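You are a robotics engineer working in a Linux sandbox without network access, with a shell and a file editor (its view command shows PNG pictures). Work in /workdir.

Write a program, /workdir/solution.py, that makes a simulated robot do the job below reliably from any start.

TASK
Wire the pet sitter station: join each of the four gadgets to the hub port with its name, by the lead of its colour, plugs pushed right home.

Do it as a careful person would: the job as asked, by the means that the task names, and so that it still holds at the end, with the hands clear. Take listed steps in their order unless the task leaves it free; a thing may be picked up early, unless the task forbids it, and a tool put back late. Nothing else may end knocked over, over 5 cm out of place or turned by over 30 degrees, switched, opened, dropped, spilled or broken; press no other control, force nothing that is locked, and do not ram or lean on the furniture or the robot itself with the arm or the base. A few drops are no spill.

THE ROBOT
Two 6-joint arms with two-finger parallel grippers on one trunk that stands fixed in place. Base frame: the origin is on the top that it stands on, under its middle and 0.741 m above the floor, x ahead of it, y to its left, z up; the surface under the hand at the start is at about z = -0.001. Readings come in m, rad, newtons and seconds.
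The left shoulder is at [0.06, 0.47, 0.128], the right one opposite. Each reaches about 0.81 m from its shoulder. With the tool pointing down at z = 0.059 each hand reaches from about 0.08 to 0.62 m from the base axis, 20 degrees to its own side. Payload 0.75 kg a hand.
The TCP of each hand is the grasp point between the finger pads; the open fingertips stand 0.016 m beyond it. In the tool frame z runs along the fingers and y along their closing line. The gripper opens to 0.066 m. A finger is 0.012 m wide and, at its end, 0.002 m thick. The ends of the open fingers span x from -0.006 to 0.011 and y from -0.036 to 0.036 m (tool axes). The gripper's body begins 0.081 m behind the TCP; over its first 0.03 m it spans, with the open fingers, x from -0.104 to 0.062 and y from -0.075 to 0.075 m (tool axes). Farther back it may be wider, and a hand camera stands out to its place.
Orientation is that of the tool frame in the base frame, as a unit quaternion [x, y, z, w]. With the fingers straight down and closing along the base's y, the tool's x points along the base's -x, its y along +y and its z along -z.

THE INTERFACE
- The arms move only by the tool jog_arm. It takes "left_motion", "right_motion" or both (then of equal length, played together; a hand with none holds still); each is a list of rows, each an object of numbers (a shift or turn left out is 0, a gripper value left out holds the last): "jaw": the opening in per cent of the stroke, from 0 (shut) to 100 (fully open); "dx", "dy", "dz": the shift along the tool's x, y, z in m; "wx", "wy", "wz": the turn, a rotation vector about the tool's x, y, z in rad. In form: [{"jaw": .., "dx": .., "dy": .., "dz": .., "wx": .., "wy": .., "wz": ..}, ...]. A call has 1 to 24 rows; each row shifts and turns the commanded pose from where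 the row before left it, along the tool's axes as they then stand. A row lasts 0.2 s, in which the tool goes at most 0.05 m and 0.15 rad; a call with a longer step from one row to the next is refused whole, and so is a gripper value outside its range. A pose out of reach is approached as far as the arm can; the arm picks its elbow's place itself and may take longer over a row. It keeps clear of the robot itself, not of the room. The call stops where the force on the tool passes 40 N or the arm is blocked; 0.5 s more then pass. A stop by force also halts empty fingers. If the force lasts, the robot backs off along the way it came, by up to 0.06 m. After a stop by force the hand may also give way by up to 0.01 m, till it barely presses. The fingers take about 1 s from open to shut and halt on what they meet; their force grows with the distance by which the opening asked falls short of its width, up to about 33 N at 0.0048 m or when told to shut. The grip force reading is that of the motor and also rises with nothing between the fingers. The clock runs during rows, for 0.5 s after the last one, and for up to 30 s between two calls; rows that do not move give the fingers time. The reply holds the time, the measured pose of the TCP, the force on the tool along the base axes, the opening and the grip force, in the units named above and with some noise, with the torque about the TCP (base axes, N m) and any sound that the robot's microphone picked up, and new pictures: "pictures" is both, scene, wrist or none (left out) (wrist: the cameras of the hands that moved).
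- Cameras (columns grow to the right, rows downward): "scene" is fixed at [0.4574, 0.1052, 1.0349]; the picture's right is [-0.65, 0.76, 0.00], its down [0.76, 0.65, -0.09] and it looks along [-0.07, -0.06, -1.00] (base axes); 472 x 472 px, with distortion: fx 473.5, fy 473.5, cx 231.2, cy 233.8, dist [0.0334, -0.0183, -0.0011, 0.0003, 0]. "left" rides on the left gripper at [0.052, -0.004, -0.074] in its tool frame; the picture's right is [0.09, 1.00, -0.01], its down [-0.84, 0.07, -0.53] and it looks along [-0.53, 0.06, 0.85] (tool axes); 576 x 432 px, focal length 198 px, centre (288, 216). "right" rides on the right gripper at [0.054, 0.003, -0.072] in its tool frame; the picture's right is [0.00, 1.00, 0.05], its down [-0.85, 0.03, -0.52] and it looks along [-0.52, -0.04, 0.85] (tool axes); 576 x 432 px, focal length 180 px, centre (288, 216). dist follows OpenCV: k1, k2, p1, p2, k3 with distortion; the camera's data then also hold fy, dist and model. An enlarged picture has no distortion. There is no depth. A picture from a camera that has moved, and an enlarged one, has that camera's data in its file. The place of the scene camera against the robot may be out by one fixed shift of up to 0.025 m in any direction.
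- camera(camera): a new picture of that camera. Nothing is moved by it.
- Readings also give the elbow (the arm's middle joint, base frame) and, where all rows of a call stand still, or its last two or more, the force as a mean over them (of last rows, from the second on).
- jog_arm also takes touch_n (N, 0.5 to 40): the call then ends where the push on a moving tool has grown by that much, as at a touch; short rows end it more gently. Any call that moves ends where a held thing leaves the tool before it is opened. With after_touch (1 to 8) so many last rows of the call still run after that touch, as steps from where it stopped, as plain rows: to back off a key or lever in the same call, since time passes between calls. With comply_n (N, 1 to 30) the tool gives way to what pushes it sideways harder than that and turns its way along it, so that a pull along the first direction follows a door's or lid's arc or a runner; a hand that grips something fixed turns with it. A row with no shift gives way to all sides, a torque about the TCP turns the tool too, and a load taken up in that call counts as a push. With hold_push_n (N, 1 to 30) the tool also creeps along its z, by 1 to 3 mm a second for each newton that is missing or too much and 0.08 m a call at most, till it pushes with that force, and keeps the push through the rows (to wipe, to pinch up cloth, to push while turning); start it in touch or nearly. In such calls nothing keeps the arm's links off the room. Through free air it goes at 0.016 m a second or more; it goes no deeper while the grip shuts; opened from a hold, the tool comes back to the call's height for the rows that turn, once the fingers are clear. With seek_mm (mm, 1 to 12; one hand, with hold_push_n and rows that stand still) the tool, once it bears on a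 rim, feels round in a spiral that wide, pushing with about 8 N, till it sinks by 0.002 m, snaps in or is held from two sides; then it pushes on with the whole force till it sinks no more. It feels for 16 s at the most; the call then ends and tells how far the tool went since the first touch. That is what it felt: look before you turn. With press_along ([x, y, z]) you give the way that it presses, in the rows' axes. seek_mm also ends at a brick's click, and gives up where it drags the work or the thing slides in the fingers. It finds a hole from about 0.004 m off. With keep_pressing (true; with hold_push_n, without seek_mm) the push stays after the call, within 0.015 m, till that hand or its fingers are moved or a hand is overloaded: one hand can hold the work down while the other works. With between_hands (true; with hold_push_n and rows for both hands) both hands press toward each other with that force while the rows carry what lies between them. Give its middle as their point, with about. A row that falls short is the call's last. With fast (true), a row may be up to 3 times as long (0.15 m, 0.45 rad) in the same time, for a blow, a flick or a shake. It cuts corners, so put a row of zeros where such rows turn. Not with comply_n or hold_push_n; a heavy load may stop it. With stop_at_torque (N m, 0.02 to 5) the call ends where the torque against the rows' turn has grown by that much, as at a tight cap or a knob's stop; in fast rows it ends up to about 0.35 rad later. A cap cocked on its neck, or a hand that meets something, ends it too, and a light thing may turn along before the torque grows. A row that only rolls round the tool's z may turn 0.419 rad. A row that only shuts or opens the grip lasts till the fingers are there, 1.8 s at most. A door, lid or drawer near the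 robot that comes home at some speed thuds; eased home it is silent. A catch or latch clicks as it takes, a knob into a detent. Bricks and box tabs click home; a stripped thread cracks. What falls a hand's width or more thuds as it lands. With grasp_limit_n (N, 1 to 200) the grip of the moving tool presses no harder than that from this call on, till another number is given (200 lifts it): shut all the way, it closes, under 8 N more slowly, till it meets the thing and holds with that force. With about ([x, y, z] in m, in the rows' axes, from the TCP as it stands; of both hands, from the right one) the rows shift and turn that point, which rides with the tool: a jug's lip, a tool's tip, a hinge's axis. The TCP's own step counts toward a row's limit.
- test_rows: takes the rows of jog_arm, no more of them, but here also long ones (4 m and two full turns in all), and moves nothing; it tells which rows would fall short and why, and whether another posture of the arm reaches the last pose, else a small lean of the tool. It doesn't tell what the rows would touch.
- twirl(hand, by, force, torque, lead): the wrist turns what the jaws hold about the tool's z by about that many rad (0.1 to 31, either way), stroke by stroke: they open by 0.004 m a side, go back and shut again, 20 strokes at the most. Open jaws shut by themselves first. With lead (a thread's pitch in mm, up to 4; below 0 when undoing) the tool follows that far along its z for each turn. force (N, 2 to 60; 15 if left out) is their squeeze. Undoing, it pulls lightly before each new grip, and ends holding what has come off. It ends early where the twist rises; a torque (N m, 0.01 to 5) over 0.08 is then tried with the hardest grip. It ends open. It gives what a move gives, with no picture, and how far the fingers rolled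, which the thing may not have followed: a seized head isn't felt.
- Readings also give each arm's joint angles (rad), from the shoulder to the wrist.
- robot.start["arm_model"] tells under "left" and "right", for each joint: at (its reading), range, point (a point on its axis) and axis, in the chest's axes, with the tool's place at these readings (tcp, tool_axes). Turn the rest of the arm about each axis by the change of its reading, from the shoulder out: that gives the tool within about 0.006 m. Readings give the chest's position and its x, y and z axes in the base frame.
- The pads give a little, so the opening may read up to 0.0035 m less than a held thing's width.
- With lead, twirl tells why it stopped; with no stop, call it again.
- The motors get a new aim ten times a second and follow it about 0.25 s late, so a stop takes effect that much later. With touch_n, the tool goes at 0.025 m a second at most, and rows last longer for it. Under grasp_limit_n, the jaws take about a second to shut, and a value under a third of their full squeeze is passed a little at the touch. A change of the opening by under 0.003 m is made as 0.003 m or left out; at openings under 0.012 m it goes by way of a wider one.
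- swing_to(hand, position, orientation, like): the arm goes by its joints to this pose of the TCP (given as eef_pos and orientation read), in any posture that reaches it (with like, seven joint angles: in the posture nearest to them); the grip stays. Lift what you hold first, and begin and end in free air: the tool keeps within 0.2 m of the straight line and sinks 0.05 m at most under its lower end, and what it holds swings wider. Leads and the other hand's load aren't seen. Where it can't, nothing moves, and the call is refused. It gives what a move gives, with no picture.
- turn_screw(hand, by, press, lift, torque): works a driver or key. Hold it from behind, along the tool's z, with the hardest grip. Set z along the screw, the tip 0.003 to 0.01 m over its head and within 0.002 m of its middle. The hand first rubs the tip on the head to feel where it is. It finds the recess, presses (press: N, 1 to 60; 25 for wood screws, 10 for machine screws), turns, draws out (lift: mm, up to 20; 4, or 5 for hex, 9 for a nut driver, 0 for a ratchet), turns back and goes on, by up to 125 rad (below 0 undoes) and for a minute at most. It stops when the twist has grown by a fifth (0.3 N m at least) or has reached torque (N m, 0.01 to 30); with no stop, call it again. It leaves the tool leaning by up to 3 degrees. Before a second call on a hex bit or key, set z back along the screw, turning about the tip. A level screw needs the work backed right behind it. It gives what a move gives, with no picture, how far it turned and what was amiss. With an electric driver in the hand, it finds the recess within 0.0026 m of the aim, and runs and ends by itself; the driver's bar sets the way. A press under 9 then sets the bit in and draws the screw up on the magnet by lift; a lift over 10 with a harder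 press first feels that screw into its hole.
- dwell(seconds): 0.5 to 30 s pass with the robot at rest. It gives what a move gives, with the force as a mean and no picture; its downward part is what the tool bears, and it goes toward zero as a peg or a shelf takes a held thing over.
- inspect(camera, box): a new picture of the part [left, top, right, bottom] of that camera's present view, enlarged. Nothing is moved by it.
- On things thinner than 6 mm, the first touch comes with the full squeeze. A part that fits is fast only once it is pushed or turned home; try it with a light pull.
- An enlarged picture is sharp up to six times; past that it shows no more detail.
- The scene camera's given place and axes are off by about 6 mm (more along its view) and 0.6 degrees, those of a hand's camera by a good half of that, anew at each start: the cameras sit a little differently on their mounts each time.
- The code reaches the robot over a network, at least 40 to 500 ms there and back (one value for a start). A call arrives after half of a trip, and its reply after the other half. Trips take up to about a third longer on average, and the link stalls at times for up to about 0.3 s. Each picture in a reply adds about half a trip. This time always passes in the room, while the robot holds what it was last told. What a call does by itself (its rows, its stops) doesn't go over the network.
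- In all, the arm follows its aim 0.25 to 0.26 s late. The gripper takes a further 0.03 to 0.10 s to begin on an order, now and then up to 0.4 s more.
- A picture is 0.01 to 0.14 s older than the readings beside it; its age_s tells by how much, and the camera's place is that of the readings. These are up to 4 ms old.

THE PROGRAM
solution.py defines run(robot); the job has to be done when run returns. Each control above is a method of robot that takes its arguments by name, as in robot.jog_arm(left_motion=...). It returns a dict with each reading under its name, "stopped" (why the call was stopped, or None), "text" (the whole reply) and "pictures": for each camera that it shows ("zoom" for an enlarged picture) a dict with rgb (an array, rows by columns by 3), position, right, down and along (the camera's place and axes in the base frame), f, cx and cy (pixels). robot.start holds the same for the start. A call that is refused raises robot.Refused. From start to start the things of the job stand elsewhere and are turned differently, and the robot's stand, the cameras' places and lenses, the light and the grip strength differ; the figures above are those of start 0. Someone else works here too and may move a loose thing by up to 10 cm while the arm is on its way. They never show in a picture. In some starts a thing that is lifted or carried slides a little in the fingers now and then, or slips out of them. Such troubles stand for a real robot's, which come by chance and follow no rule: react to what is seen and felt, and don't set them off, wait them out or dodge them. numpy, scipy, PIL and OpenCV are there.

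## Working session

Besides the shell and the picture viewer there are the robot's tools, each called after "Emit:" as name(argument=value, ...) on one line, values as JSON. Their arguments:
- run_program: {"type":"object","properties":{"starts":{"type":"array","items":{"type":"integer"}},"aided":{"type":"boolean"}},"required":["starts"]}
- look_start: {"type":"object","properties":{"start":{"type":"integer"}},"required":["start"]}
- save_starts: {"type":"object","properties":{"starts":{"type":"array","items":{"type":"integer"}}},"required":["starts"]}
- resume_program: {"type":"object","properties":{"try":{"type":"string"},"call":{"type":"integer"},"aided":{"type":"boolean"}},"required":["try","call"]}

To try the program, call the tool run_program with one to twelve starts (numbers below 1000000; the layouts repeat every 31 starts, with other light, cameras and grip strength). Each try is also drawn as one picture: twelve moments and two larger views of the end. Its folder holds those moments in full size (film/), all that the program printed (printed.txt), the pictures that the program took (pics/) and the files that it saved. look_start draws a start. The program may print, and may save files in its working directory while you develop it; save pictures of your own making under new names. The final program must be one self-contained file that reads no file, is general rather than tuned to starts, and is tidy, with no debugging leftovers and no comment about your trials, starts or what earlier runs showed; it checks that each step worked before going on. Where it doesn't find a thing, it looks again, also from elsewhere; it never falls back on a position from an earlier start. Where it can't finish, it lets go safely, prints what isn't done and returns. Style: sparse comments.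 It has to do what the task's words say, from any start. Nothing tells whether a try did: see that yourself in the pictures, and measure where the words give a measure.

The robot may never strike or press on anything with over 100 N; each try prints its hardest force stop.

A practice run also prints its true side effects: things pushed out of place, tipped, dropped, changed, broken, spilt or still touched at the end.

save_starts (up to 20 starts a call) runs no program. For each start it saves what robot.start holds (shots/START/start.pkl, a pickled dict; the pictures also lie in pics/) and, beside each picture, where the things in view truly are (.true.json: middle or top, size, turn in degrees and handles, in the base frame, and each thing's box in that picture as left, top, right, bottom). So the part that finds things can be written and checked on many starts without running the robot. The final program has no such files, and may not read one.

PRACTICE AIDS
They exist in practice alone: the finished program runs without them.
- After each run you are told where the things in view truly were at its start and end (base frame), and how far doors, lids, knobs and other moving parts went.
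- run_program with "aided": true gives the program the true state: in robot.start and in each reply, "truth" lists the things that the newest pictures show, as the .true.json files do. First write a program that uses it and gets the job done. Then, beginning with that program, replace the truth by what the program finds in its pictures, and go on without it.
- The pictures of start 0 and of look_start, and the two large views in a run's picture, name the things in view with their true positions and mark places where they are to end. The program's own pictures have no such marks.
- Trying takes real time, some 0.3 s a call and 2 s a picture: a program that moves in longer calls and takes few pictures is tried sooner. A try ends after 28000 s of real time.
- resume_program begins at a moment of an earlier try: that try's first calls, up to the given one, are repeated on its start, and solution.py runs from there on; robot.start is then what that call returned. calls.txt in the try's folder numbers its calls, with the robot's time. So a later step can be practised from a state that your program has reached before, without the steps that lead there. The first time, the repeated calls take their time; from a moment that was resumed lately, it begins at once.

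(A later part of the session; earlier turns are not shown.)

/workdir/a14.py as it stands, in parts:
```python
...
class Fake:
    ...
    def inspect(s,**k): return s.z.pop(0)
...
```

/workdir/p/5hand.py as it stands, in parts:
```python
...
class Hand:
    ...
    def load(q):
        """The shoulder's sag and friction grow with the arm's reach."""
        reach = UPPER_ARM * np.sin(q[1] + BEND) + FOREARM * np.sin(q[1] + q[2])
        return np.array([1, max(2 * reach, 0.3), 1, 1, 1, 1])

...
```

```bash
cd /workdir && sed -n 1400,1745p solution.py
```

```text
        """Look with the hands' cameras for plugs that the scene camera does not show."""
        for hand in self.hands:
            for y in np.array([0.07, 0.25]) * -hand.side + self.scene.middle:
                if self.scene.missing():
                    lookout = self.scene.station @ shift(0.02, y, 0.16) @ turn('x', np.pi)
                    hand.travel(lookout, self.height(0.18), hand.STROKE)
                    view = hand.look()
                    view.pose = hand.pose @ hand.mount
                    for colour, hue in self.scene.colour_maps([view]).items():
                        self.scene.find_plugs([view], hue, colour)
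            hand.park()

    def take_stock(self):
        before = self.scene.station
        self.scene.survey()
        for hand, bearings in self.bearings.items():
            # Hands place themselves by the station, so what they saw since it moved is wrong.
            if abs(apply(self.scene.station - before, box((0,), (-0.27, 0.27), (0,)))).max() > 0.005:
                hand.offset, hand.tilt = bearings
        for hand in reversed(self.hands):
            if hand not in self.bearings:
                self.take_bearings(hand)
            self.bearings[hand] = hand.offset, hand.tilt
        self.search()

    def slide_station(self, hand, tool, direction, length):
        tool, direction = self.scene.station @ tool, self.scene.station[:3, :3] @ direction
        hand.travel(shift(*-0.021 * direction) @ tool, self.height(0.18), 0)
        stalls = 0
        for _ in range(int(length / 0.01) + 14):
            error = tool[:3, 3] + (length - 0.002) * direction - hand.pose[:3, 3]
            if error @ direction < 0.005 or stalls > 2:
                break
            before, aside = hand.pose, error - direction * (error @ direction)
            if hand.force @ direction < -10:
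                # Bearing down on the station would only make it harder to slide.
                aside[2] = max(aside[2], 0)
                if hand.force[2] > 3:
                    hand.play([hand.aim + hand.strain(hand.force * (0, 0, 1))] * 3)
            hand.carry_on(0.4 * aside + direction * min(error @ direction, 0.01), 2)
            if abs(hand.aim - hand.angles)[0] > 0.95 * hand.OVERTURN and norm((hand.pose - before)[:2, 3]) < 0.002:
                stalls += 1
        hand.relax()
        hand.move(shift(*-0.018 * direction) @ hand.pose, 0.008)

    def see_plug(self, step, plug, fitting, spread, within):
        """Where the lying plug is, as the hand's camera sees it."""
        hand = step.hand
        view = hand.look(apply(plug, box((-15 - within, 45 + within), (-12 - within, 12 + within), (0,)) * MM))
        view.hide_other_leads(step.colour)
        camera = hand.pose @ hand.mount
        seen, quality = fitting(view, inv(camera) @ plug, self.scene.scale, step.colour, spread, within)
        if quality < 0.5:
            raise Setback(f'the {step.colour} plug is not where it was')
        return camera @ seen

    def see_held(self, step, view, within):
        """Check that the plug is in the fingers, and note how."""
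        hand, scale = step.hand, self.scene.scale
        # The fingers centre a plug and square it up, so it is sought like that first.
        pinch = inv(step.grip) @ shift(0.023)
        slip = inv(pinch) @ self.held @ shift(0.023)
        centred = nudge(pinch, np.r_[slip[:3, 3], rotvec(slip)] * (1, 0, 0.7, 1, 1, 0)) @ shift(-0.023)
        centred, last = inv(hand.mount) @ centred, inv(hand.mount) @ self.held
        seen, quality = fit_plug(view, centred, scale, step.colour, spread_of((3, 0.3, 1.5), (1.5, 5, 0.6)), within)
        if quality < 0.7:
            other = fit_tilted_plug(view, last, scale, step.colour, spread_of((4, 1, 3), (4, 6, 2)), within, (0,))
            if other[1] > quality + 0.08:
                seen, quality = other
        if quality < 0.45 or hand.opening < 0.008:
            raise Setback(f'the {step.colour} plug does not show in the fingers')
        self.held = hand.mount @ seen

    def pick(self, step):
        hand, plug = step.hand, self.scene.station @ step.plug
        grasp, width = step.take @ step.grip, WIDTH[step.colour] * MM * self.scene.scale
        lying = step.port not in self.scene.filled
        along, opening, rise = self.planner.way_in(step.plug, step.colour, grasp) if lying else (0, width + 0.016, 0)
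        hand.travel(shift(z=0.04) @ plug @ grasp, self.height(0.17), self.LOOKING_OPENING)
        located = self.locate(hand, hand.look(), step.plug[1, 3], spread_of(5, 2), 14)
        self.scene.forget(step.port)
        spread = spread_of((7, 7, 4 if located else 6), (4, 4, 6))
        seen = self.see_plug(step, plug, fit_tilted_plug, spread, 18)
        hand.move(shift(z=0.02) @ levelled(seen) @ grasp, 0.007)
        try:
            seen = self.see_plug(step, seen, fit_plug, spread_of(3, 4), 6)
        except Setback:
            seen = self.see_plug(step, plug, fit_tilted_plug, spread, 18)
        stuck = self.scene.ports_with(seen) & {step.port, mate_of(step.port)}
        self.scene.proven |= stuck
        if stuck != (set() if lying else {step.port}):
            raise Setback(f"the {step.colour} plug is {'in' if stuck else 'not in'} a port after all")
        raised = levelled(seen)[2, 3] - plug[2, 3]
        plug = shift(z=rise) @ levelled(seen)
        hand.play([hand.aim], opening)
        hand.run_up(shift(z=0.016) @ plug @ shift(along) @ grasp, (0, 0, 0.008), 0.0015)
        hand.carry_on((0, 0, (plug @ grasp - hand.pose)[2, 3]), 4)
        if along or abs(step.take[2, 1]) > 0.1:
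            hand.jaws(width + 0.01)
        for slack in (1, 1, 1.5, 2, 2):
            error = (inv(plug) @ hand.pose @ inv(grasp) @ shift(0.023))[:3, 3] - (0.023, 0, 0)
            if (abs(error) / slack < (0.002, 0.003, 0.0015)).all():
                break
            hand.move(plug @ grasp, 0.005)
        hand.jaws(0)
        self.held, hand.snapped = inv(step.grip), False
        if not -0.006 < hand.opening - width < 0.0015:
            self.release(step)
            raise Setback(f'no clean grip on the {step.colour} plug')
        if lying:
            if abs(seen[2, 0]) > np.sin(8 * DEG):
                hand.move(shift(z=-max(raised, 0) - 0.004) @ plug @ grasp, 0.005)
            hand.move(shift(z=0.025) @ plug @ grasp, 0.008)
        self.see_held(step, hand.look(apply(hand.pose @ self.held, box((-22, 52), (-20, 20), (0,)) * MM)), 10)

    def carry(self, step, goal):
        """Take the held plug there, low and in short stretches, stopping if its lead catches."""
        hand, station = step.hand, self.scene.station
        height = self.planner.clear_height(inv(station) @ hand.pose, inv(station) @ goal)
        start, end = [shift(z=max(self.height(height) - T[2, 3], 0)) @ T for T in (hand.pose, goal)]
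        count = int(norm((end - start)[:3, 3]) / 0.06) + 1
        for stop in [blend(start, end, t) for t in np.linspace(0, 1, count + 1)] + [goal]:
            hand.move(stop)
            if hand.opening < 0.008:
                raise Setback(f'the {step.colour} plug slipped out')
            if norm((hand.pose - stop)[:3, 3]) > 0.022:
                raise Setback(f'the {step.colour} lead caught')

    def release(self, step):
        self.held = None
        step.hand.jaws(WIDTH[step.colour] * MM + 0.012)
        step.hand.move(shift(z=0.04) @ step.hand.pose, 0.01)

    def lay_down(self, step):
        hand, goal = step.hand, self.scene.station @ step.spot @ step.leave @ step.grip
        self.scene.forget(step.port)
        self.carry(step, shift(z=0.025) @ goal)
        self.locate(hand, hand.look(), step.spot[1, 3], spread_of(5, 2), 14)
        hand.move(shift(z=0.012) @ goal, 0.006)
        hand.move(goal, 0.005)
        self.release(step)

    def steady_station(self, step):
        """The other hand presses the station down, or it would slide away from the plug."""
        hand, pusher = step.hand.partner, self.scene.port(step.port) @ step.leave @ step.grip
        goal = self.scene.station @ self.planner.hold(hand, pusher, step.port)
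        hand.travel(shift(z=0.02) @ goal, self.height(0.18), 0)
        free = hand.force
        for _ in range(12):
            hand.carry_on((0, 0, -0.007), 1)
            if hand.force[2] - free[2] > 7:
                break
        else:
            raise Setback("the station's top is not where it was")
        self.press_down(hand)

    def press_down(self, hand):
        for _ in range(3):
            if hand.force[2] < self.HOLDING_FORCE - 4 or norm(hand.force) > self.HOLDING_FORCE + 5:
                hand.play([hand.aim + hand.strain(0.8 * (hand.force - (0, 0, self.HOLDING_FORCE)))] * 3)

    def tip_length(self, step):
        return TIP_LENGTH[step.colour] * MM * self.scene.scale

    def tip_of(self, step):
        return self.held @ shift(-self.tip_length(step))

    def tip_at_port(self, step):
        """The pose of the held plug's tip in the port's frame."""
        return inv(self.scene.station @ self.scene.port(step.port)) @ step.hand.pose @ self.tip_of(step)

    def in_hole(self, step):
        tip = self.tip_at_port(step)[:3, 3]
        return tip[0] < -0.004 and norm(tip[1:]) < 0.005

    def see_tip(self, step, within=6):
        """Where the tip is, from one picture of both the plug and the port."""
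        hand, scale, port = step.hand, self.scene.scale, self.scene.station @ self.scene.port(step.port)
        margin = 14 + within
        view = hand.look(np.vstack([apply(port, box((0,), (-margin, margin), (-margin, margin + 7)) * MM),
                                    apply(hand.pose @ self.held, box((0, 44), (-10, 10), (0,)) * MM)]))
        self.see_held(step, view, within)
        seen = inv(hand.mount) @ self.held
        view.hide(seen, plug_parts(step.colour, scale), view.per_mm(seen, np.zeros(3)))
        spread = spread_of(within / 3, (within / 8) ** 2)
        if not self.locate(hand, view, PORTS[step.port][1] * MM * scale, spread, within + 2):
            raise Setback('the port does not show')
        return self.tip_at_port(step)

    def facing(self, step, place, pitch=0, yaw=0):
        """The tool's pose that holds the plug straight, or so askew, with its tip at a place in the port's frame."""
        tip = self.scene.port(step.port) @ shift(*place) @ turn('y', pitch) @ turn('z', yaw) @ step.leave
        return self.scene.station @ tip @ inv(self.tip_of(step))

    def line_up(self, step, aim):
        """Bring the tip just in front of the hole, aim (y, z) off its middle."""
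        hand, axes = step.hand, self.scene.station[:3, :3]
        hand.move(self.facing(step, np.r_[0.009, aim]), 0.005)
        self.see_tip(step)
        for _ in range(4):
            hand.run_up(self.facing(step, np.r_[0.003, aim]), 0.006 * axes[:, 0], 0.0005)
            tip = self.see_tip(step)
            if norm(tip[1:3, 3] - aim) < 0.0006:
                break

    def push(self, step):
        """Push ever harder, rocking the plug so that it cannot jam, till it snaps home. Returns whether it did."""
        hand, axes, tip = step.hand, self.scene.station[:3, :3], self.tip_at_port(step)
        free, line, offset = hand.force, tip[:3, 3], hand.offset
        if tip[0, 3] > 0:
            hand.snapped = False
            hand.carry_on(-(tip[0, 3] + 0.004) * axes[:, 0], 4)
            tip = self.see_tip(step)
        for force in (4, 7, 10, 13, 16, 19, 22, 25, 28, 31):
            self.press_down(hand.partner)
            wanted = free + axes @ np.r_[force, np.clip(1500 * (tip[:3, 3] - line)[1:], -4, 4)]
            full, share = hand.lead_to(hand.aim + hand.strain(0.9 * (hand.force - wanted)))
            aims = [hand.angles + share * full] * 3
            if force > 7 and tip[0, 3] + self.tip_length(step) > 0.001:
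                tools = [self.facing(step, tip[:3, 3], *askew) for askew in self.ROCKING]
                aims = [hand.onward(tool, 1)[-1] + share * full for tool in tools]
            hand.play([(hand.aim + aims[0]) / 2] + aims + aims[-1:] * 2)
            if share < 1 and not hand.snapped:
                hand.play([hand.aim + (1 - share) * full, hand.aim, hand.aim])
            last, tip = tip, self.see_tip(step)
            gap, stuck = tip[0, 3] + self.tip_length(step), (last - tip)[0, 3] < 0.0004
            home = gap < 0.0025 if hand.snapped else gap < 0.0012 and stuck and force >= 22
            if home or force >= 13 and stuck and tip[0, 3] > -0.002 or norm(tip[1:3, 3]) > 0.004:
                break
            if norm(hand.offset - offset) > 0.012:
                raise Setback('the station slides')
        hand.relax()
        return home

    def check_grip(self, step):
        """Can the arm still push the plug straight home, the way that it sits in the fingers?"""
        hand = step.hand
        tools = np.stack([self.facing(step, (x, 0, 0)) for x in (0.004, -self.tip_length(step))])
        stretch = norm(to_wrist(hand.side, hand.reading_for(tools[0])))
        tools = inv(self.scene.station) @ tools
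        crowding, shallowness = self.planner.crowding(tools, 0.018).max(), apply(inv(self.held), FINGERTIP)[2]
        limits = (0.596, 4, -0.0005) if self.planner.failures(step.port) < 2 else (STRETCH, 8, 0.004)
        unable = np.isinf(self.planner.effort(hand, tools)).any()
        if unable or np.greater((stretch, crowding, shallowness), limits).any():
            raise Setback(f'the {step.colour} plug sits badly in the fingers')

    def plug_in(self, step):
        if step.port not in self.scene.proven:
            self.check_grip(step)
            self.carry(step, self.facing(step, (0.025, 0, 0.003)))
        self.see_tip(step, 14)
        self.steady_station(step)
        self.scene.tried.add(step.port)
        self.see_tip(step)
        for aim in np.array([(0, 0), (0, -1), (0, 1), (0, 0)]) * MM:
            try:
                if not self.in_hole(step):
                    self.withdraw(step)
                    if aim.any():
                        self.check_grip(step)
                    self.line_up(step, aim)
                if self.push(step):
                    self.scene.seated.add(step.port)
                    break
                self.withdraw(step)
            except Stopped as stop:
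                step.hand.relax()
            self.see_tip(step, 14)
        else:
            raise Setback(f'the {step.colour} plug does not go in')
        self.release(step)

    def withdraw(self, step):
        hand = step.hand
        for _ in range(5):
            gap = self.tip_at_port(step)[:3, 3]
            if gap[0] > 0.004 or norm(gap[1:]) > 0.02:
                break
            if not np.array_equal(hand.partner.aim, hand.PARK):
                self.press_down(hand.partner)
            hand.carry_on((0.012 - gap[0]) * self.scene.station[:3, 0], 4)

    def stand_clear(self, step=None):
        """Lay down a plug that is still held, unless it sticks in its port, and take both hands away."""
        if self.held is not None:
            with suppress(Setback):
                if step.hand.opening > 0.005:
                    step.hand.relax()
                    if not self.in_hole(step):
                        self.withdraw(step)
                        step.hand.partner.park()
                        plug = inv(self.scene.station) @ step.hand.pose @ self.held
                        self.lay_down(self.planner.resting_place(step, plug))
            if self.held is not None:
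                with suppress(Setback):
                    self.release(step)
        for hand in (step.hand, step.hand.partner) if step else self.hands:
            for _ in range(3):
                with suppress(Setback):
                    hand.park()
                    break

    def work(self):
        self.stand_clear()
        idle = 0
        for left in range(self.ROUNDS, 0, -1):
            step = None
            try:
                self.take_stock()
                task = self.planner.next_task() if left > 8 else self.planner.tidy_up()
                if task is None:
                    idle += 1
                    if len(self.scene.seated) == len(PORTS) or idle > 2:
                        break
                elif isinstance(task, Shove):
                    self.slide_station(*task)
                else:
                    step = task
                    self.pick(step)
                    if step.spot is None:
                        self.plug_in(step)
                    else:
                        self.lay_down(step)
            except (Setback, self.scene.robot.Refused, np.linalg.LinAlgError) as setback:
                print(f'Trying again: {setback}.')
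                self.planner.setbacks += [step] if step else []
            self.stand_clear(step)

    def report(self):
        missing = [index for index in range(len(PORTS)) if index not in self.scene.seated]
        for index in missing:
            colour, y = PORTS[index]
            owner = 'hub' if abs(y) < 100 else 'gadget'
            print(f"Not done: the {colour} lead is not home in the {owner}'s {LABEL[colour][0]} port.")
        if not missing:
            print('All four leads are plugged in.')
        if self.scene.calibrated and norm((self.scene.station - self.scene.home)[:3, 3]) > 0.03:
            print('Not done: the station is not back in its place.')


def run(robot):
    job = Job(robot)
    try:
        job.work()
    finally:
        job.report()
```

```bash
cd /workdir && cat mont.py; cat mkfinal; ls runs/030_start219/pics | head -30; ls runs/030_start219/pics | wc -l; awk '$2>200 && $2<400' runs/030_start219/calls.txt | tr '\n' ';' | cut -c1-4000; grep -n 'as stop' p/*.py; grep -v 'jog_arm$\|inspect$\|camera$\|swing_to$' runs/030_start219/calls.txt runs/030_start244/calls.txt | head
```

```text
import sys,cv2,numpy as np
def mont(ims,cols,out,w=None):
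    ims=[cv2.imread(i) if isinstance(i,str) else i for i in ims]
    h0,w0=ims[0].shape[:2]
    if w is None: w=w0
    h=int(h0*w/w0)
    ims=[cv2.resize(i,(w,h),interpolation=cv2.INTER_AREA if w<i.shape[1] else cv2.INTER_CUBIC) for i in ims]
    while len(ims)%cols: ims.append(np.zeros_like(ims[0]))
    cv2.imwrite(out,np.vstack([np.hstack(ims[k:k+cols]) for k in range(0,len(ims),cols)]))
if __name__=='__main__':
    mont(sys.argv[4:],int(sys.argv[2]),sys.argv[1],int(sys.argv[3]) or None)
#!/bin/bash
cat p/[1-8]*.py | grep -v '#DBG' > solution.py
python3 - <<'P'
import ast,collections
src=open('solution.py').read(); t=ast.parse(src)
loads=collections.Counter(n.id for n in ast.walk(t) if isinstance(n,ast.Name) and isinstance(n.ctx,ast.Load))+collections.Counter(n.attr for n in ast.walk(t) if isinstance(n,ast.Attribute) and isinstance(n.ctx,ast.Load))
for n in ast.walk(t):
    if isinstance(n,(ast.FunctionDef,ast.ClassDef)) and not loads[n.name] and n.name not in('run','__init__'): print('unused def',n.name)
    if isinstance(n,ast.Attribute) and isinstance(n.ctx,ast.Store) and not loads[n.attr]: print('unused attr',n.attr)
    if isinstance(n,ast.Name) and isinstance(n.ctx,ast.Store) and not loads[n.id] and n.id!='_': print('unused name',n.id)
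    if isinstance(n,ast.alias) and not loads[n.asname or n.name]: print('unused import',n.name)
    if isinstance(n,ast.FunctionDef):
        l={m.id for m in ast.walk(n) if isinstance(m,ast.Name) and isinstance(m.ctx,ast.Load)}
        s={m.id for m in ast.walk(n) if isinstance(m,ast.Name) and isinstance(m.ctx,ast.Store)}|{a.arg for a in n.args.args}
        if s-l-{'_','self'}: print('unused local',n.name,s-l-{'_','self'})
import builtins,symtable
def walk(tb):
    for s in tb.get_symbols():
        if s.is_global() and s.is_referenced() and s.get_name() not in top and not hasattr(builtins,s.get_name()): print('undefined',tb.get_name(),s.get_name())
    for c in tb.get_children(): walk(c)
tb=symtable.symtable(src,'s','exec'); top={s.get_name() for s in tb.get_symbols() if s.is_assigned() or s.is_imported()}; walk(tb)
L=src.split('\n'); print(len(L),'lines; >120:',sum(len(l)>120 for l in L))
P
000_left.json
000_left.png
000_right.json
000_right.png
000_scene.json
000_scene.png
006_zoom.json
006_zoom.png
007_zoom.json
007_zoom.png
009_zoom.json
009_zoom.png
010_zoom.json
010_zoom.png
014_zoom.json
014_zoom.png
021_zoom.json
021_zoom.png
041_zoom.json
041_zoom.png
042_zoom.json
042_zoom.png
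043_zoom.json
043_zoom.png
060_zoom.json
060_zoom.png
061_zoom.json
061_zoom.png
062_zoom.json
062_zoom.png
490
103 200.4 s jog_arm;104 201.6 s jog_arm;105 202.7 s jog_arm;106 202.8 s inspect;107 204.9 s jog_arm;108 204.9 s inspect;109 207.9 s jog_arm;110 210.2 s jog_arm;111 212.6 s jog_arm;112 214.9 s jog_arm;113 215.0 s inspect;114 217.5 s jog_arm;115 219.8 s jog_arm;116 222.2 s jog_arm;117 224.6 s jog_arm;118 224.6 s inspect;119 227.1 s jog_arm;120 229.4 s jog_arm;121 231.8 s jog_arm;122 234.1 s jog_arm;123 234.2 s inspect;124 236.8 s jog_arm;125 239.1 s jog_arm;126 241.5 s jog_arm;127 243.9 s jog_arm;128 243.9 s inspect;129 245.7 s jog_arm;130 247.3 s jog_arm;131 247.3 s inspect;132 249.1 s jog_arm;133 254.6 s jog_arm;134 256.5 s jog_arm;135 257.3 s swing_to;136 260.1 s jog_arm;137 261.9 s jog_arm;138 263.7 s jog_arm;139 265.2 s jog_arm;140 265.3 s camera;141 267.9 s jog_arm;142 269.6 s jog_arm;143 270.8 s jog_arm;144 273.0 s jog_arm;145 277.7 s jog_arm;146 278.5 s swing_to;147 278.5 s inspect;148 278.6 s inspect;149 278.7 s inspect;150 287.2 s jog_arm;151 289.4 s jog_arm;152 289.4 s camera;153 289.5 s inspect;154 291.3 s jog_arm;155 291.4 s inspect;156 292.4 s jog_arm;157 294.8 s jog_arm;158 297.2 s jog_arm;159 298.9 s jog_arm;160 300.3 s jog_arm;161 302.2 s jog_arm;162 302.3 s inspect;163 303.7 s jog_arm;164 305.5 s jog_arm;165 307.3 s jog_arm;166 308.6 s jog_arm;167 308.7 s inspect;168 314.2 s jog_arm;169 318.9 s jog_arm;170 320.1 s jog_arm;171 321.2 s jog_arm;172 322.4 s jog_arm;173 323.5 s jog_arm;174 324.7 s jog_arm;175 324.7 s inspect;176 326.6 s jog_arm;177 326.6 s inspect;178 329.1 s jog_arm;179 329.1 s inspect;180 331.0 s jog_arm;181 331.1 s inspect;182 332.9 s jog_arm;183 332.9 s inspect;184 334.8 s jog_arm;185 334.9 s inspect;186 337.9 s jog_arm;187 338.0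 s inspect;188 341.0 s jog_arm;189 341.1 s inspect;190 344.1 s jog_arm;191 344.2 s inspect;192 345.9 s jog_arm;193 347.0 s jog_arm;194 349.2 s jog_arm;195 353.1 s jog_arm;196 353.9 s swing_to;197 355.4 s jog_arm;198 360.8 s jog_arm;199 362.8 s jog_arm;200 363.6 s swing_to;201 363.6 s inspect;202 363.7 s inspect;203 363.7 s inspect;204 373.9 s jog_arm;205 376.6 s jog_arm;206 376.7 s camera;207 376.9 s inspect;208 380.0 s jog_arm;209 380.0 s inspect;210 381.4 s jog_arm;211 383.8 s jog_arm;212 385.5 s jog_arm;213 386.9 s jog_arm;214 388.2 s jog_arm;215 390.2 s jog_arm;216 390.2 s inspect;217 391.7 s jog_arm;218 393.6 s jog_arm;219 395.6 s jog_arm;220 397.6 s jog_arm;221 399.5 s jog_arm;
p/7job.py:338:            except Stopped as stop:
```

```bash
cd /workdir && python - <<'EOF'
for r in ('219',):
    L=[l.split() for l in open(f'runs/030_start{r}/calls.txt')]
    t0=0;out=[]
    for n,t,_,k in L:
        t=float(t)
        s={'jog_arm':'%.1f'%(t-t0),'inspect':'i','camera':'c','swing_to':f'S\n[{n} {t:.0f}s]'}[k]
        out.append(s);t0=t
    print(' '.join(out))
EOF
sed -n 335,342p p/7job.py
```

```text
4.3 S
[2 5s] 4.1 S
[4 10s] i i i i 8.8 1.7 i 5.1 S
[13 28s] 5.4 1.7 i 4.9 S
[18 41s] 10.1 2.6 1.4 1.3 1.4 1.3 1.4 1.3 1.6 1.7 5.2 S
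[30 71s] i i i 9.1 2.7 1.4 1.4 1.3 1.4 1.3 1.4 1.5 1.8 5.4 S
[45 101s] i i i 10.1 1.9 c i 1.8 i 0.8 2.4 2.4 1.7 1.4 1.9 i 1.4 2.3 1.4 c 1.6 1.6 1.1 2.0 5.2 S
[71 143s] i i i 8.9 3.0 c i 3.1 i 1.1 2.5 1.8 1.2 2.5 1.4 1.3 1.2 1.5 2.0 i 1.5 2.1 2.0 2.2 2.1 1.4 i 5.7 4.8 1.1 1.2 1.1 1.2 1.1 i 2.1 i 3.0 2.3 2.4 2.3 i 2.5 2.3 2.4 2.4 i 2.5 2.3 2.4 2.3 i 2.6 2.3 2.4 2.4 i 1.8 1.6 i 1.8 5.5 1.9 S
[135 257s] 2.8 1.8 1.8 1.5 c 2.6 1.7 1.2 2.2 4.7 S
[146 278s] i i i 8.5 2.2 c i 1.8 i 1.0 2.4 2.4 1.7 1.4 1.9 i 1.4 1.8 1.8 1.3 i 5.5 4.7 1.2 1.1 1.2 1.1 1.2 i 1.9 i 2.5 i 1.9 i 1.8 i 1.9 i 3.0 i 3.0 i 3.0 i 1.7 1.1 2.2 3.9 S
[196 354s] 1.5 5.4 2.0 S
[200 364s] i i i 10.2 2.7 c i 3.1 i 1.4 2.4 1.7 1.4 1.3 2.0 i 1.5 1.9 2.0 2.0 1.9 1.4 c 2.0 2.0 1.3 2.2 4.7 S
[229 414s] i i i 10.0 3.1 c i 1.8 i 0.8 2.4 2.5 2.4 1.7 1.2 2.0 i 1.4 1.8 1.7 1.4 c 1.6 1.8 1.1 2.0 5.4 1.5 S
[258 463s] i i i 10.4 3.4 c i 1.8 i 1.4 2.3 1.8 1.1 1.2 2.0 i 1.4 1.6 1.5 1.4 c 1.8 1.8 2.0 2.0 5.4 1.0 S
[286 509s] i i i 8.5 1.2 1.3 1.4 1.3 1.4 1.3 1.4 1.3 1.4 1.3 1.4 1.6 1.7 4.4 S
[305 541s] i i i i i i i 8.5 2.7 c i 1.8 i 1.3 2.4 2.3 2.4 2.4 1.7 1.4 1.9 i 1.4 1.7 1.8 1.3 i 5.5 1.7 1.2 1.2 1.1 1.2 1.1 1.2 i 2.0 i 2.4 2.5 2.4 i 2.4 2.4 2.3 2.4 i 2.5 2.4 2.3 2.4 i 1.9 i 1.9 i 1.8 i 3.0 i 3.0 i 3.0 i 1.7 1.1 2.2 5.3 1.0 S
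[375 647s] 1.5 5.2 S
[378 654s] i i i 8.4 2.3 c i 1.9 i 1.0 2.4 1.7 1.4 2.0 i 1.5 1.9 2.0 1.3 i 5.5 3.2 1.1 1.2 1.2 1.1 1.2 i 2.1 i 2.5 2.3 2.4 2.3 i 2.4 2.4 2.4 2.3 i 1.8 i 1.8 i 1.8 i 3.0 i 3.0 i 1.7 1.1 2.2 5.3 S
[433 742s] 1.6 5.1 S
[436 749s] i i i 7.1 2.4 c i 1.8 i 0.9 2.3 2.4 1.7 1.4 1.9 i 1.4 1.9 1.4 i 5.5 4.2 1.2 1.1 1.2 1.1 1.2 i 1.8 i 2.4 2.3 2.4 2.4 i 2.4 2.3 2.4 i 2.4 i 1.8 i 1.8 i 1.8 i 3.0 i 3.1 i 3.0 i 1.6 1.1 2.0 4.9 S
[494 838s] 1.6 5.4 1.0 S
[498 847s] i i i 6.8 1.4 1.4 1.3 1.4 1.3 1.4 1.3 1.4 1.3 1.4 1.5 1.8 3.8 S
[516 875s] i i i i i i i 7.9 2.0 c i 1.8 i 1.0 2.4 2.3 1.8 1.3 2.0 i 1.4 1.8 1.8 1.3 i 5.6 3.8 1.1 1.2 1.1 1.2 1.1 i 2.0 i 2.4 2.4 2.3 2.4 i 1.8 i 1.8 i 1.9 i 3.0 i 1.6 1.1 2.0 4.9 S
[569 951s] 1.6 5.3 1.2 S
[573 960s] i i i 7.6 3.2 c i 2.0 i 1.2 2.4 1.8 1.3 1.4 1.5 1.4 1.9 i 2.0 2.1 2.2 2.0 1.7 i 5.6 4.2 1.1 1.2 1.1 1.2 i 2.2 i 2.4 2.4 2.3 2.4 i 2.4 2.4 2.3 2.4 i 1.8 i 1.8 i 1.8 i 3.0 i 1.6 1.2 2.1 4.2 S
[629 1050s] 1.6 5.4 1.7 S
[633 1060s] i i i 8.9 1.1 c i 1.8 i 1.0 2.3 1.8 1.3 2.0 i 2.0 2.0 2.0 1.9 2.0 1.9 c 1.7 1.8 1.2 2.1 5.2 S
[661 1105s] i i i 6.9 1.9 c i 1.9 i 0.8 2.4 2.3 1.8 1.3 1.6 1.9 i 2.0 1.9 2.0 1.9 1.8 i 5.8 3.6 1.1 1.2 1.1 1.2 1.2 i 2.0 i 2.5 2.3 2.4 2.3 i 2.4 2.3 2.4 2.3 i 2.4 2.3 i 1.8 i 1.8 i 1.8 i 3.0 i 3.0 i 1.6 1.1 2.0 5.3 0.8 S
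[723 1202s] 1.5 5.4 1.1 S
[727 1211s] i i i 6.7 3.5 1.4 1.3 1.4 1.1 1.4 1.3 1.5 1.3 1.6 1.8 5.1 S
[744 1242s] i i i i i i i 6.3 4.7 1.4 1.3 1.4 1.3 1.4 1.4 1.3 1.6 1.7 5.4 0.7 S
[765 1273s] i i i i i i i 9.2 0.9 c i 1.9 i 0.8 2.3 1.8 1.3 1.4 1.4 1.7 i 2.1 2.0 1.9 2.0 1.9 2.0 2.0 c 1.8 1.8 1.1 2.0 5.3 S
[800 1324s] i i i 6.4 2.3 c i 1.8 i 0.8 2.4 2.3 1.8 1.3 1.6 1.9 i 1.4 1.7 1.4 i 5.5 3.4 1.1 1.2 1.2 1.1 1.2 1.1 i 2.2 i 2.4 2.4 2.3 2.4 i 2.5 i 1.8 i 1.8 i 1.8 i 3.0 i 3.0 i 1.6 1.1 2.2 5.0 S
[854 1404s] 1.6 5.4 1.1 S
[858 1413s] i i i
                    self.scene.seated.add(step.port)
                    break
                self.withdraw(step)
            except Stopped as stop:
                say('STOP', stop, *self.trail, step.hand.force.round(), step.hand.partner.force.round())  #DBG
                step.hand.relax()
            self.see_tip(step, 14)
        else:
```

```bash
cd /workdir && python - <<'EOF'
for r in ('244',):
    L=[l.split() for l in open(f'runs/030_start{r}/calls.txt')]
    t0=0;out=[]
    for n,t,_,k in L:
        t=float(t)
        s={'jog_arm':'%.1f'%(t-t0),'inspect':'i','camera':'c','swing_to':f'S\n[{n} {t:.0f}s]'}[k]
        out.append(s);t0=t
    print(' '.join(out))
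EOF
```

```text
4.3 S
[2 5s] 4.4 S
[4 10s] i i i i 8.6 1.8 i 5.6 S
[13 29s] 5.4 1.6 i 5.0 S
[18 42s] 9.9 2.4 1.4 1.4 1.3 1.4 1.4 1.4 1.6 1.8 4.9 S
[30 72s] i i i 9.3 1.4 1.4 1.4 1.4 1.3 1.4 1.4 1.6 1.7 4.2 S
[45 99s] i i i 10.1 1.9 c i 1.6 i 1.4 2.3 1.8 1.4 1.4 1.4 1.9 i 1.5 2.0 1.9 2.0 1.4 c 1.6 1.8 1.2 2.2 5.3 1.4 S
[75 148s] i i i 10.2 1.4 c i 1.9 i 0.9 2.3 1.8 1.4 2.0 i 1.4 2.0 1.9 1.4 c 1.8 1.8 1.2 2.2 4.9 S
[101 190s] i i i 10.5 2.2 c i 1.6 i 1.1 2.4 1.8 1.4 1.9 i 1.5 2.0 1.3 c 1.7 1.7 1.8 2.2 5.4 1.2 S
[127 233s] i i i 9.8 2.6 c i 2.8 i 1.1 2.3 2.6 1.8 1.2 1.4 1.3 1.4 1.4 1.6 1.1 1.8 i 1.9 2.0 2.0 2.0 1.9 2.0 2.0 1.4 i 6.1 3.6 1.2 1.2 1.2 1.1 1.2 1.2 1.2 i 1.8 i 2.4 2.4 2.4 2.3 i 2.5 i 1.9 i 1.9 i 1.8 i 3.0 i 1.7 1.2 1.9 4.0 S
[190 334s] 1.6 5.4 1.8 S
[194 344s] i i i 10.6 2.4 c i 1.8 i 1.1 2.3 1.8 1.4 1.4 1.4 1.3 1.8 i 1.4 1.8 1.8 1.4 c 1.9 1.8 1.1 2.2 5.4 1.6 S
[224 393s] i i i 10.1 2.4 c i 2.9 i 1.4 2.4 1.8 1.4 1.3 1.4 1.4 1.6 1.4 1.7 i 1.5 1.9 2.0 2.0 1.4 c 2.3 1.8 1.2 2.1 4.8 S
[256 446s] i i i 9.9 3.7 c i 1.7 i 1.4 2.3 2.6 1.8 1.2 1.4 1.7 1.6 2.0 1.6 1.1 1.8 i 1.9 2.6 1.3 2.0 1.6 5.4 1.2 S
[286 500s] 1.6 S
[288 502s] i i i 9.9 2.8 c i 1.9 i 1.4 2.4 1.7 1.0 1.4 1.4 1.4 1.7 i 2.3 2.0 2.0 2.0 1.8 c 1.7 1.5 1.2 2.2 5.4 S
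[318 553s] i i i 8.7 3.3 1.4 1.4 1.4 1.4 1.3 1.4 1.4 1.4 1.3 1.4 1.4 1.4 1.6 1.7 4.2 S
[339 590s] i i i i i i i 8.3 2.6 1.4 1.4 1.3 1.4 1.6 1.8 5.3 0.8 S
[357 618s] i i i 8.7 3.7 1.4 1.4 1.4 1.3 1.4 1.4 1.6 1.8 5.2 S
[372 648s] i i i 9.1 2.8 c i 1.5 i 0.8 2.4 2.4 1.7 1.4 2.0 i 1.4 2.0 1.4 i 5.6 1.5 1.2 1.2 1.2 1.1 1.2 1.2 i 2.0 i 2.5 2.4 2.4 2.3 i 2.4 2.4 2.4 2.4 i 2.4 2.4 2.4 2.3 i 1.9 i 1.9 i 1.9 i 3.0 i 3.0 i 3.0 i 3.1 i 1.7 1.1 2.0 5.4 0.8 S
[438 753s] 1.6 4.9 S
[441 760s] i i i 8.3 1.7 c i 2.0 i 1.1 2.3 2.4 1.8 1.4 2.0 i 1.5 2.0 1.8 1.4 i 6.3 2.8 1.1 1.2 1.2 1.2 1.1 1.2 i 2.3 i 2.7 2.4 i 2.7 i 2.1 i 2.1 i 2.1 i 3.3 i 1.7 1.2 2.2 5.2 S
[491 838s] 1.6 5.1 S
[494 846s] i i i 7.4 2.2 c i 1.8 i 0.8 2.4 1.8 1.4 1.9 i 1.4 2.4 1.4 i 5.5 3.8 1.2 1.2 1.1 1.2 1.2 1.2 i 2.1 i 2.4 2.4 2.4 2.3 i 2.4 2.4 2.4 i 1.9 i 1.9 i 1.9 i 3.2 i 3.1 i 3.0 i 1.7 1.1 2.2 5.0 S
[550 933s] 1.6 5.5 0.9 S
[554 942s] i i i 7.4 1.3 1.4 1.4 1.4 1.3 1.4 1.4 1.4 1.4 1.3 1.4 1.6 1.8 3.8 S
[573 972s] i i i i i i i 8.0 2.4 1.4 1.4 1.4 1.4 1.3 1.6 1.8 5.0 S
[591 1000s] i i i 9.6 2.0 c i 1.8 i 0.8 2.4 2.4 2.3 2.4 1.8 1.4 2.0 i 1.7 1.7 1.8 1.8 1.4 c 1.9 1.7 1.2 2.0 5.2 S
[621 1051s] i i i 9.3 2.0 c i 1.9 i 0.8 2.4 2.3 1.8 1.4 2.0 i 1.4 2.2 2.2 1.3 c 1.8 2.0 1.2 2.0 5.4 0.7 S
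[649 1097s] i i i 7.8 2.0 c i 1.9 i 1.0 2.4 1.8 1.4 1.9 i 1.4 2.0 2.0 1.4 i 5.5 4.2 1.2 1.2 1.1 1.2 i 2.0 i 2.5 2.4 i 1.9 i 1.9 i 1.9 i 3.0 i 3.0 i 1.6 1.2 2.0 5.0 S
[696 1169s] 1.6 5.3 1.4 S
[700 1178s] i i i 8.8 1.9 c i 1.8 i 0.8 2.4 1.8 1.3 2.0 i 1.4 1.8 1.8 1.4 i 5.6 3.8 1.1 1.2 1.2 1.2 1.1 1.2 i 2.0 i 2.4 2.4 2.4 2.4 i 1.9 i 1.8 i 1.8 i 3.0 i 1.6 1.2 2.2 4.6 S
[749 1253s] 1.6 5.4 2.0 S
[753 1263s] i i i 8.5 1.6 c i 1.8 i 0.8 2.4 1.8 1.3 2.0 i 2.0 2.0 2.0 1.9 2.0 2.0 2.0 1.7 i 5.6 2.6 1.2 1.1 1.2 1.2 1.2 1.1 i 2.1 i 2.5 2.4 2.3 2.4 i 1.8 i 1.8 i 1.9 i 3.1 i 3.1 i 3.0 i 1.7 1.2 2.2 5.3 1.0 S
[811 1354s] 1.6 5.0 S
[814 1361s] i i i 6.7 2.9 1.4 1.4 1.4 1.3 1.4 1.4 1.4 1.6 1.7 5.0 S
[830 1390s] i i i i i i i 6.7 4.8 1.3 1.4 1.4 1.4 1.3 1.4 1.4 1.6 1.7 5.4 1.0 S
[851 1423s] i i i i i i i 9.4 1.0 c i 2.0 i 0.8 2.4 1.8 1.3 2.0 i 2.1 2.0 1.9 2.0 2.0 2.0 c 1.6 1.7 1.2 2.2 5.2 S
[883 1470s] i i i 6.8 2.2 c i 1.8 i 0.9 2.3 2.4 1.8 1.4 1.8 1.9 i 1.5 1.8 1.3 i 5.6 3.2 1.2 1.2 1.1 1.2 1.2 i 2.0 i 2.5 2.3 i 2.5 i 1.9 i 1.9 i 1.9 i 3.1 i 3.0 i 1.6 1.2 2.2 4.8 S
[934 1546s] 1.6 5.4 1.1 S
[938 1555s] i i i
```

```bash
cd /workdir && cat rs.py; cat x.py | head -60; ls runs/030_start219/pics/*.png | sed 's/.*\///' | tr '\n' ' ' | cut -c1-900; cat runs/030_start219/pics/006_zoom.json
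```

```text
# rs.py RUN CALL [experiment.py]: solution.py that resumes with the logged state
from u2 import *
import base64,re,zlib
run,call=sys.argv[1],int(sys.argv[2]); L=load(run)
class F: start=L[0][2]
job=Job(F); L=L[:call+1]; pics=[p for n,k,r,_ in L for p in r.get('pictures',{}).values()]
st=dict(scene=[p['state'] for p in pics if 'state' in p][-1],hands=L[-1][3],start={k:v for k,v in L[0][2].items() if k!='truth'},TP=([p['TP'] for p in pics if 'TP' in p] or [None])[-1],last=[r for n,k,r,_ in L if 'left_eef_pos' in r and 'right_eef_pos' in r][-1])
st['start']['pictures']={n:dict(p,rgb=p['rgb']*0) for n,p in st['start']['pictures'].items()}; st['last']={k:v for k,v in st['last'].items() if k not in('pictures','truth')}
st['step']=([r['step'] for n,k,r,_ in L if 'step' in r] or [None])[-1]
src=''.join(open(f).read() for f in sorted(glob.glob('p/[1-8]*.py'))+['p/rec.py'])
src+='''
import base64,zlib
def resumed(robot):
    st=pickle.loads(zlib.decompress(base64.b64decode(%r)))
    robot=begin(robot); robot.start=st['start']; robot.log[0]=('start',{},st['start'],None); job=Job(robot); robot.hands=job.hands
    job.planner.place=st['scene'].pop('place'); job.planner.places=st['scene'].pop('places'); job.scene.__dict__.update(st['scene'])
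    for h in job.hands: h.note(st['last']); d=st['hands'][h.name]; d.pop('opening'); h.__dict__.update(d)
    step=None; job.bearings={h:(h.offset,h.tilt) for h in job.hands}
    if st['step']:
        h=job.hands[st['step']['hand']=='right']; step=Step(**dict(st['step'],hand=h)); job.planner.assign()
        job.seen=None if st['TP'] is None else h.mount@st['TP']
    return robot,job,step
def run(robot):
    robot,job,step=resumed(robot)
    try: experiment(robot,job,step)
    finally: robot.save()
def experiment(robot,job,step): job.work(); job.report()
'''%base64.b64encode(zlib.compress(pickle.dumps(st)))
if sys.argv[3:]: src+=open(sys.argv[3]).read()
open('solution.py','w').write(src)
def experiment(robot,job,step):
    job.take_stock()
    job.planner.place=job.scene.home@shift(-0.03)
    for _ in range(2):
        job.slide_station(*job.planner.shove()); job.stand_clear()
        for h in job.hands: h.offset=h.offset+(0.018,-0.008,0)
        job.take_stock(); say('offsets',[h.offset/MM for h in job.hands])
    job.work(); job.report()
000_left.png 000_right.png 000_scene.png 006_zoom.png 007_zoom.png 009_zoom.png 010_zoom.png 014_zoom.png 021_zoom.png 041_zoom.png 042_zoom.png 043_zoom.png 060_zoom.png 061_zoom.png 062_zoom.png 066_left.png 067_zoom.png 069_zoom.png 078_zoom.png 082_left.png 091_zoom.png 092_zoom.png 093_zoom.png 097_left.png 098_zoom.png 100_zoom.png 113_zoom.png 121_zoom.png 131_zoom.png 133_zoom.png 139_zoom.png 144_zoom.png 150_zoom.png 156_zoom.png 159_zoom.png 169_left.png 177_zoom.png 178_zoom.png 179_zoom.png 183_left.png 184_zoom.png 186_zoom.png 193_zoom.png 199_zoom.png 208_zoom.png 210_zoom.png 212_zoom.png 214_zoom.png 216_zoom.png 218_zoom.png 221_zoom.png 223_zoom.png 225_zoom.png 236_zoom.png 237_zoom.png 238_zoom.png 241_left.png 242_zoom.png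 245_zoom.png 252_zoom.png 260_left.png 267_zoom.png 268_zoom.png 269_zoom.png 273_left.png 274_zoom.png 276_zoom.png 284_zoom.png 290_left.png 2
{"position": [0.6229, 0.1273, 1.0737], "right": [-0.6225, 0.7826, 0.0], "down": [0.7647, 0.6082, -0.2131], "along": [-0.1668, -0.1326, -0.977], "f": 495.9, "cx": 237.2, "cy": 238.1, "age_s": 0.053}
```

```bash
cd /workdir && P=runs/030_start219/pics && python mont.py v/s219.png 4 400 $P/097_left.png $P/098_zoom.png $P/100_zoom.png $P/113_zoom.png $P/121_zoom.png $P/131_zoom.png $P/133_zoom.png $P/139_zoom.png $P/144_zoom.png $P/150_zoom.png $P/156_zoom.png $P/159_zoom.png; ls runs/030_start244/pics/*.png | sed 's/.*\///' | tr '\n' ' ' | cut -c1-1300
```

```text
000_left.png 000_right.png 000_scene.png 007_zoom.png 008_zoom.png 009_zoom.png 010_zoom.png 014_zoom.png 021_zoom.png 041_zoom.png 042_zoom.png 043_zoom.png 060_zoom.png 061_zoom.png 062_zoom.png 066_left.png 067_zoom.png 069_zoom.png 079_zoom.png 086_left.png 096_zoom.png 097_zoom.png 098_zoom.png 1000_zoom.png 1001_zoom.png 1003_zoom.png 102_left.png 103_zoom.png 105_zoom.png 112_zoom.png 118_left.png 126_zoom.png 127_zoom.png 128_zoom.png 132_right.png 133_zoom.png 135_zoom.png 142_zoom.png 146_right.png 155_zoom.png 156_zoom.png 157_zoom.png 161_left.png 162_zoom.png 164_zoom.png 178_zoom.png 188_zoom.png 199_zoom.png 201_zoom.png 207_zoom.png 209_zoom.png 211_zoom.png 213_zoom.png 215_zoom.png 218_zoom.png 229_zoom.png 230_zoom.png 231_zoom.png 234_right.png 235_zoom.png 237_zoom.png 247_zoom.png 252_right.png 261_zoom.png 262_zoom.png 263_zoom.png 267_left.png 268_zoom.png 270_zoom.png 282_zoom.png 288_left.png 295_zoom.png 296_zoom.png 297_zoom.png 301_right.png 302_zoom.png 304_zoom.png 318_zoom.png 329_zoom.png 330_zoom.png 331_zoom.png 335_right.png 336_zoom.png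 338_zoom.png 347_zoom.png 354_right.png 361_zoom.png 362_zoom.png 363_zoom.png 383_zoom.png 384_zoom.png 385_zoom.png 386_zoom.png 387_zoom.png 388_zoom.png 389_zoom.png 402_zoom.png 403_zoom.png 404_zoom.png 4
```

View /workdir/v/s219.png

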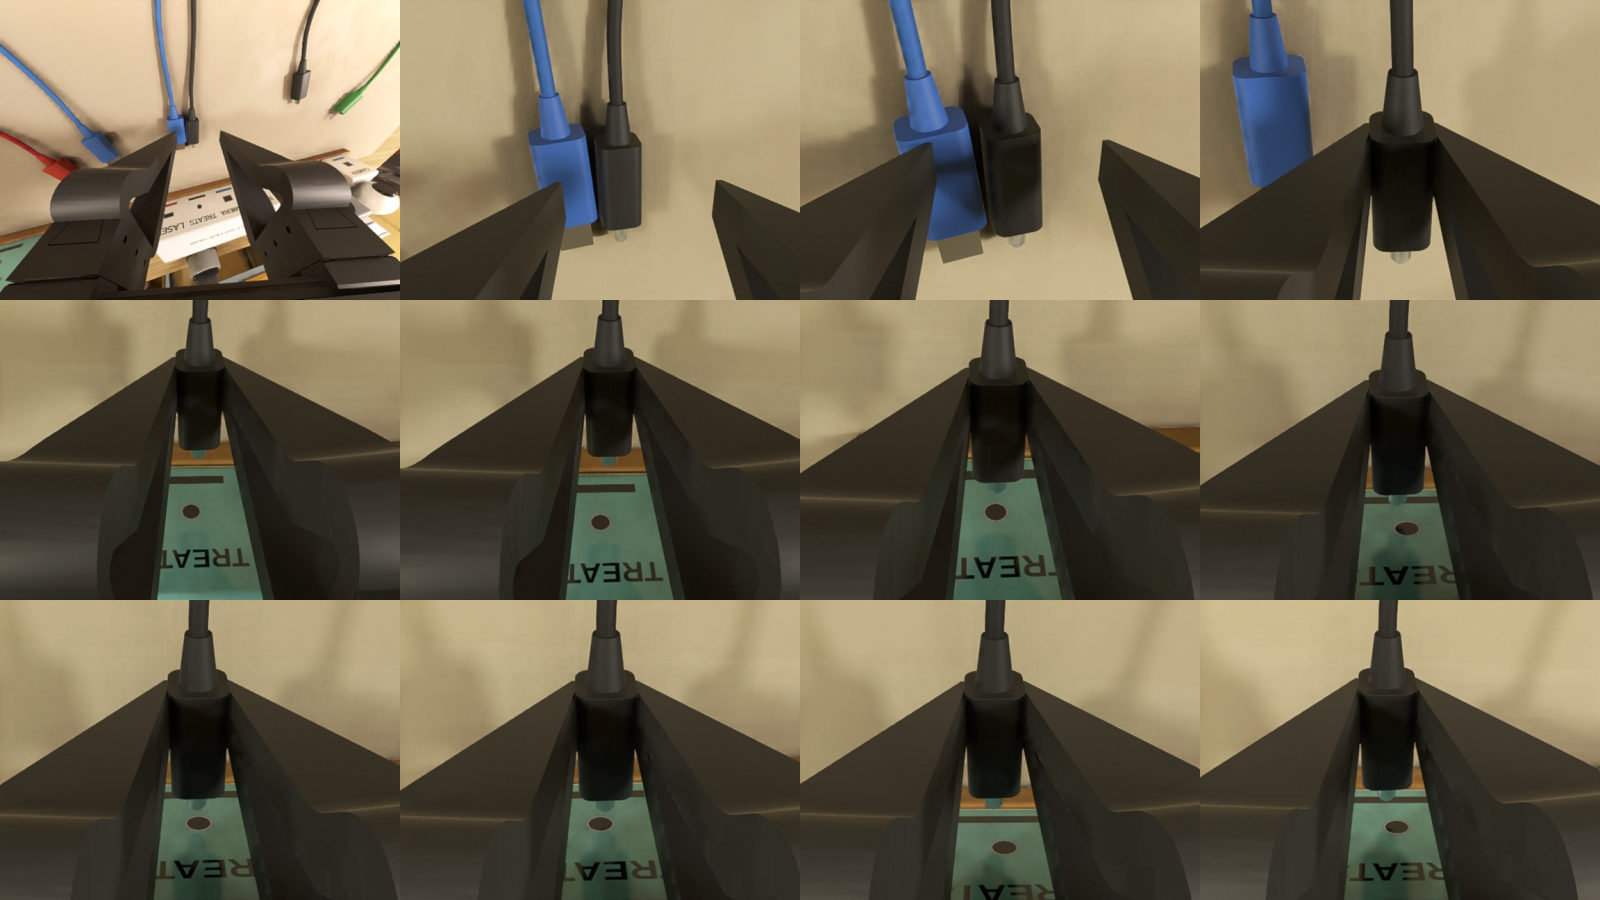

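```bash
cd /workdir && cp solution.py old/final030.py && cp -r p old/p030 && python - <<'EOF'
import json,numpy as np
for n in ['121','131','133','139','144','150','156','159']:
    d=json.load(open(f'runs/030_start219/pics/{n}_zoom.json'));print(n,d['position'],d['along'],d['f'])
EOF
cat > solution.py <<'EOF'
def run(robot):
    print(robot.start['text'][:2500])
    robot.inspect(camera='scene', box=[200,120,460,380])
    robot.camera(camera='left')
    robot.camera(camera='right')
EOF
```

```text
121 [0.4688, 0.2582, 0.1161] [-0.6, -0.0577, -0.7979] 534.3
131 [0.4688, 0.2583, 0.1159] [-0.6001, -0.0577, -0.7978] 572.7
133 [0.4608, 0.2589, 0.1186] [-0.6368, -0.0542, -0.7692] 657.9
139 [0.428, 0.2569, 0.1357] [-0.3816, -0.0374, -0.9235] 657.9
144 [0.4299, 0.2547, 0.139] [-0.3993, -0.0365, -0.9161] 680.4
150 [0.4308, 0.2529, 0.1374] [-0.4129, -0.0323, -0.9101] 686.2
156 [0.4197, 0.2536, 0.1417] [-0.2893, -0.0149, -0.9571] 668.9
159 [0.4137, 0.2546, 0.1476] [-0.2735, -0.0261, -0.9615] 642.0
```

Emit:
resume_program(try="030_start219", call=129)

```text
start 219: the program ran to its end; ended at 246 s after 3 calls; force stops 1, the hardest at 42 N; side effects: sitter treats lead b is still touched; sitter station is still touched; picture: runs/031_start219/film.png
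truly, at the start (base frame, m): green lead middle [0.625, -0.3, 0.007]; green plug middle [0.555, -0.402, 0.011], turned 97.0 degrees; green plug middle [0.498, -0.197, 0.011], turned 58.0 degrees; black lead middle [0.608, -0.031, 0.007]; black plug middle [0.526, -0.097, 0.011], turned 113.0 degrees; black plug middle [0.483, 0.027, 0.011], turned 91.0 degrees; blue lead middle [0.584, 0.104, 0.007]; blue plug middle [0.485, 0.044, 0.011], turned 94.0 degrees; blue plug middle [0.474, 0.119, 0.011], turned 105.0 degrees; red lead middle [0.536, 0.306, 0.007]; red plug middle [0.502, 0.194, 0.011], turned 79.0 degrees; red plug middle [0.393, 0.405, 0.011], turned 76.0 degrees; pet sitter station middle [0.373, 0.003, 0.059], turned 94.0 degrees; wiring board middle [0.493, 0.012, -0.001], turned 94.0 degrees
truly, at the end (base frame, m): green lead middle [0.625, -0.3, 0.007]; green plug middle [0.555, -0.402, 0.011], turned 99.0 degrees; green plug middle [0.497, -0.197, 0.011], turned 60.0 degrees; black lead middle [0.5, 0.14, 0.03]; black plug middle [0.514, -0.048, 0.011], turned -174.0 degrees; black plug middle [0.383, 0.257, 0.046], turned 96.0 degrees; blue lead middle [0.586, 0.101, 0.007]; blue plug middle [0.49, 0.052, 0.011], turned 85.0 degrees; blue plug middle [0.473, 0.12, 0.011], turned 108.0 degrees; red lead middle [0.513, 0.3, 0.007]; red plug middle [0.451, 0.161, 0.011], turned 111.0 degrees; red plug middle [0.393, 0.405, 0.011], turned 75.0 degrees; pet sitter station middle [0.333, 0.001, 0.061], turned 94.0 degrees; wiring board middle [0.492, 0.012, -0.001], turned 95.0 degrees
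time: 245.7
left_eef_pos: [0.3837, 0.2535, 0.0585]
left_orientation: [0.985, 0.033, 0.167, -0.027]
left_wrist_force: [2.2, 0.8, -1.4]
left_mean force: [20.47, -5.49, -2.59]
left_torque: [0.1, 0.1, 0.14]
left_width: 0.0118
left_finger_force: 33.7
left_joint angles: [0.726, 0.133, 0.0, 2.042, -0.382, 0.794, -2.105]
left_elbow: [0.134, 0.404, 0.417]
right_eef_pos: [0.3328, 0.0627, 0.0889]
right_orientation: [0.437, 0.875, 0.176, 0.106]
right_wrist_force: [0.0, -0.7, 0.4]
right_mean force: [-8.12, -10.59, 38.64]
right_torque: [0.04, -0.04, 0.04]
right_width: 0.0
right_finger_force: 0.1
right_joint angles: [1.175, 0.681, 0.0, 1.063, -0.265, 1.065, 2.19]
right_elbow: [0.1511, -0.253, 0.3241]
left joints allow a turn about the tool's z of: [0.873, -5.061]
chest position: [-0.0001, 0.0, 0.1281]
chest axes: [[1.0, 0.0001, 0.0], [-0.0001, 1.0, 0.0], [0.0, 0.0, 1.0]]
stops so far: 1, the hardest at 42 N
stopped in row 6 (right hand): the force on the tool passed its limit at 42 N (the readings are from after the stop); the commanded pose is now the measured one
```

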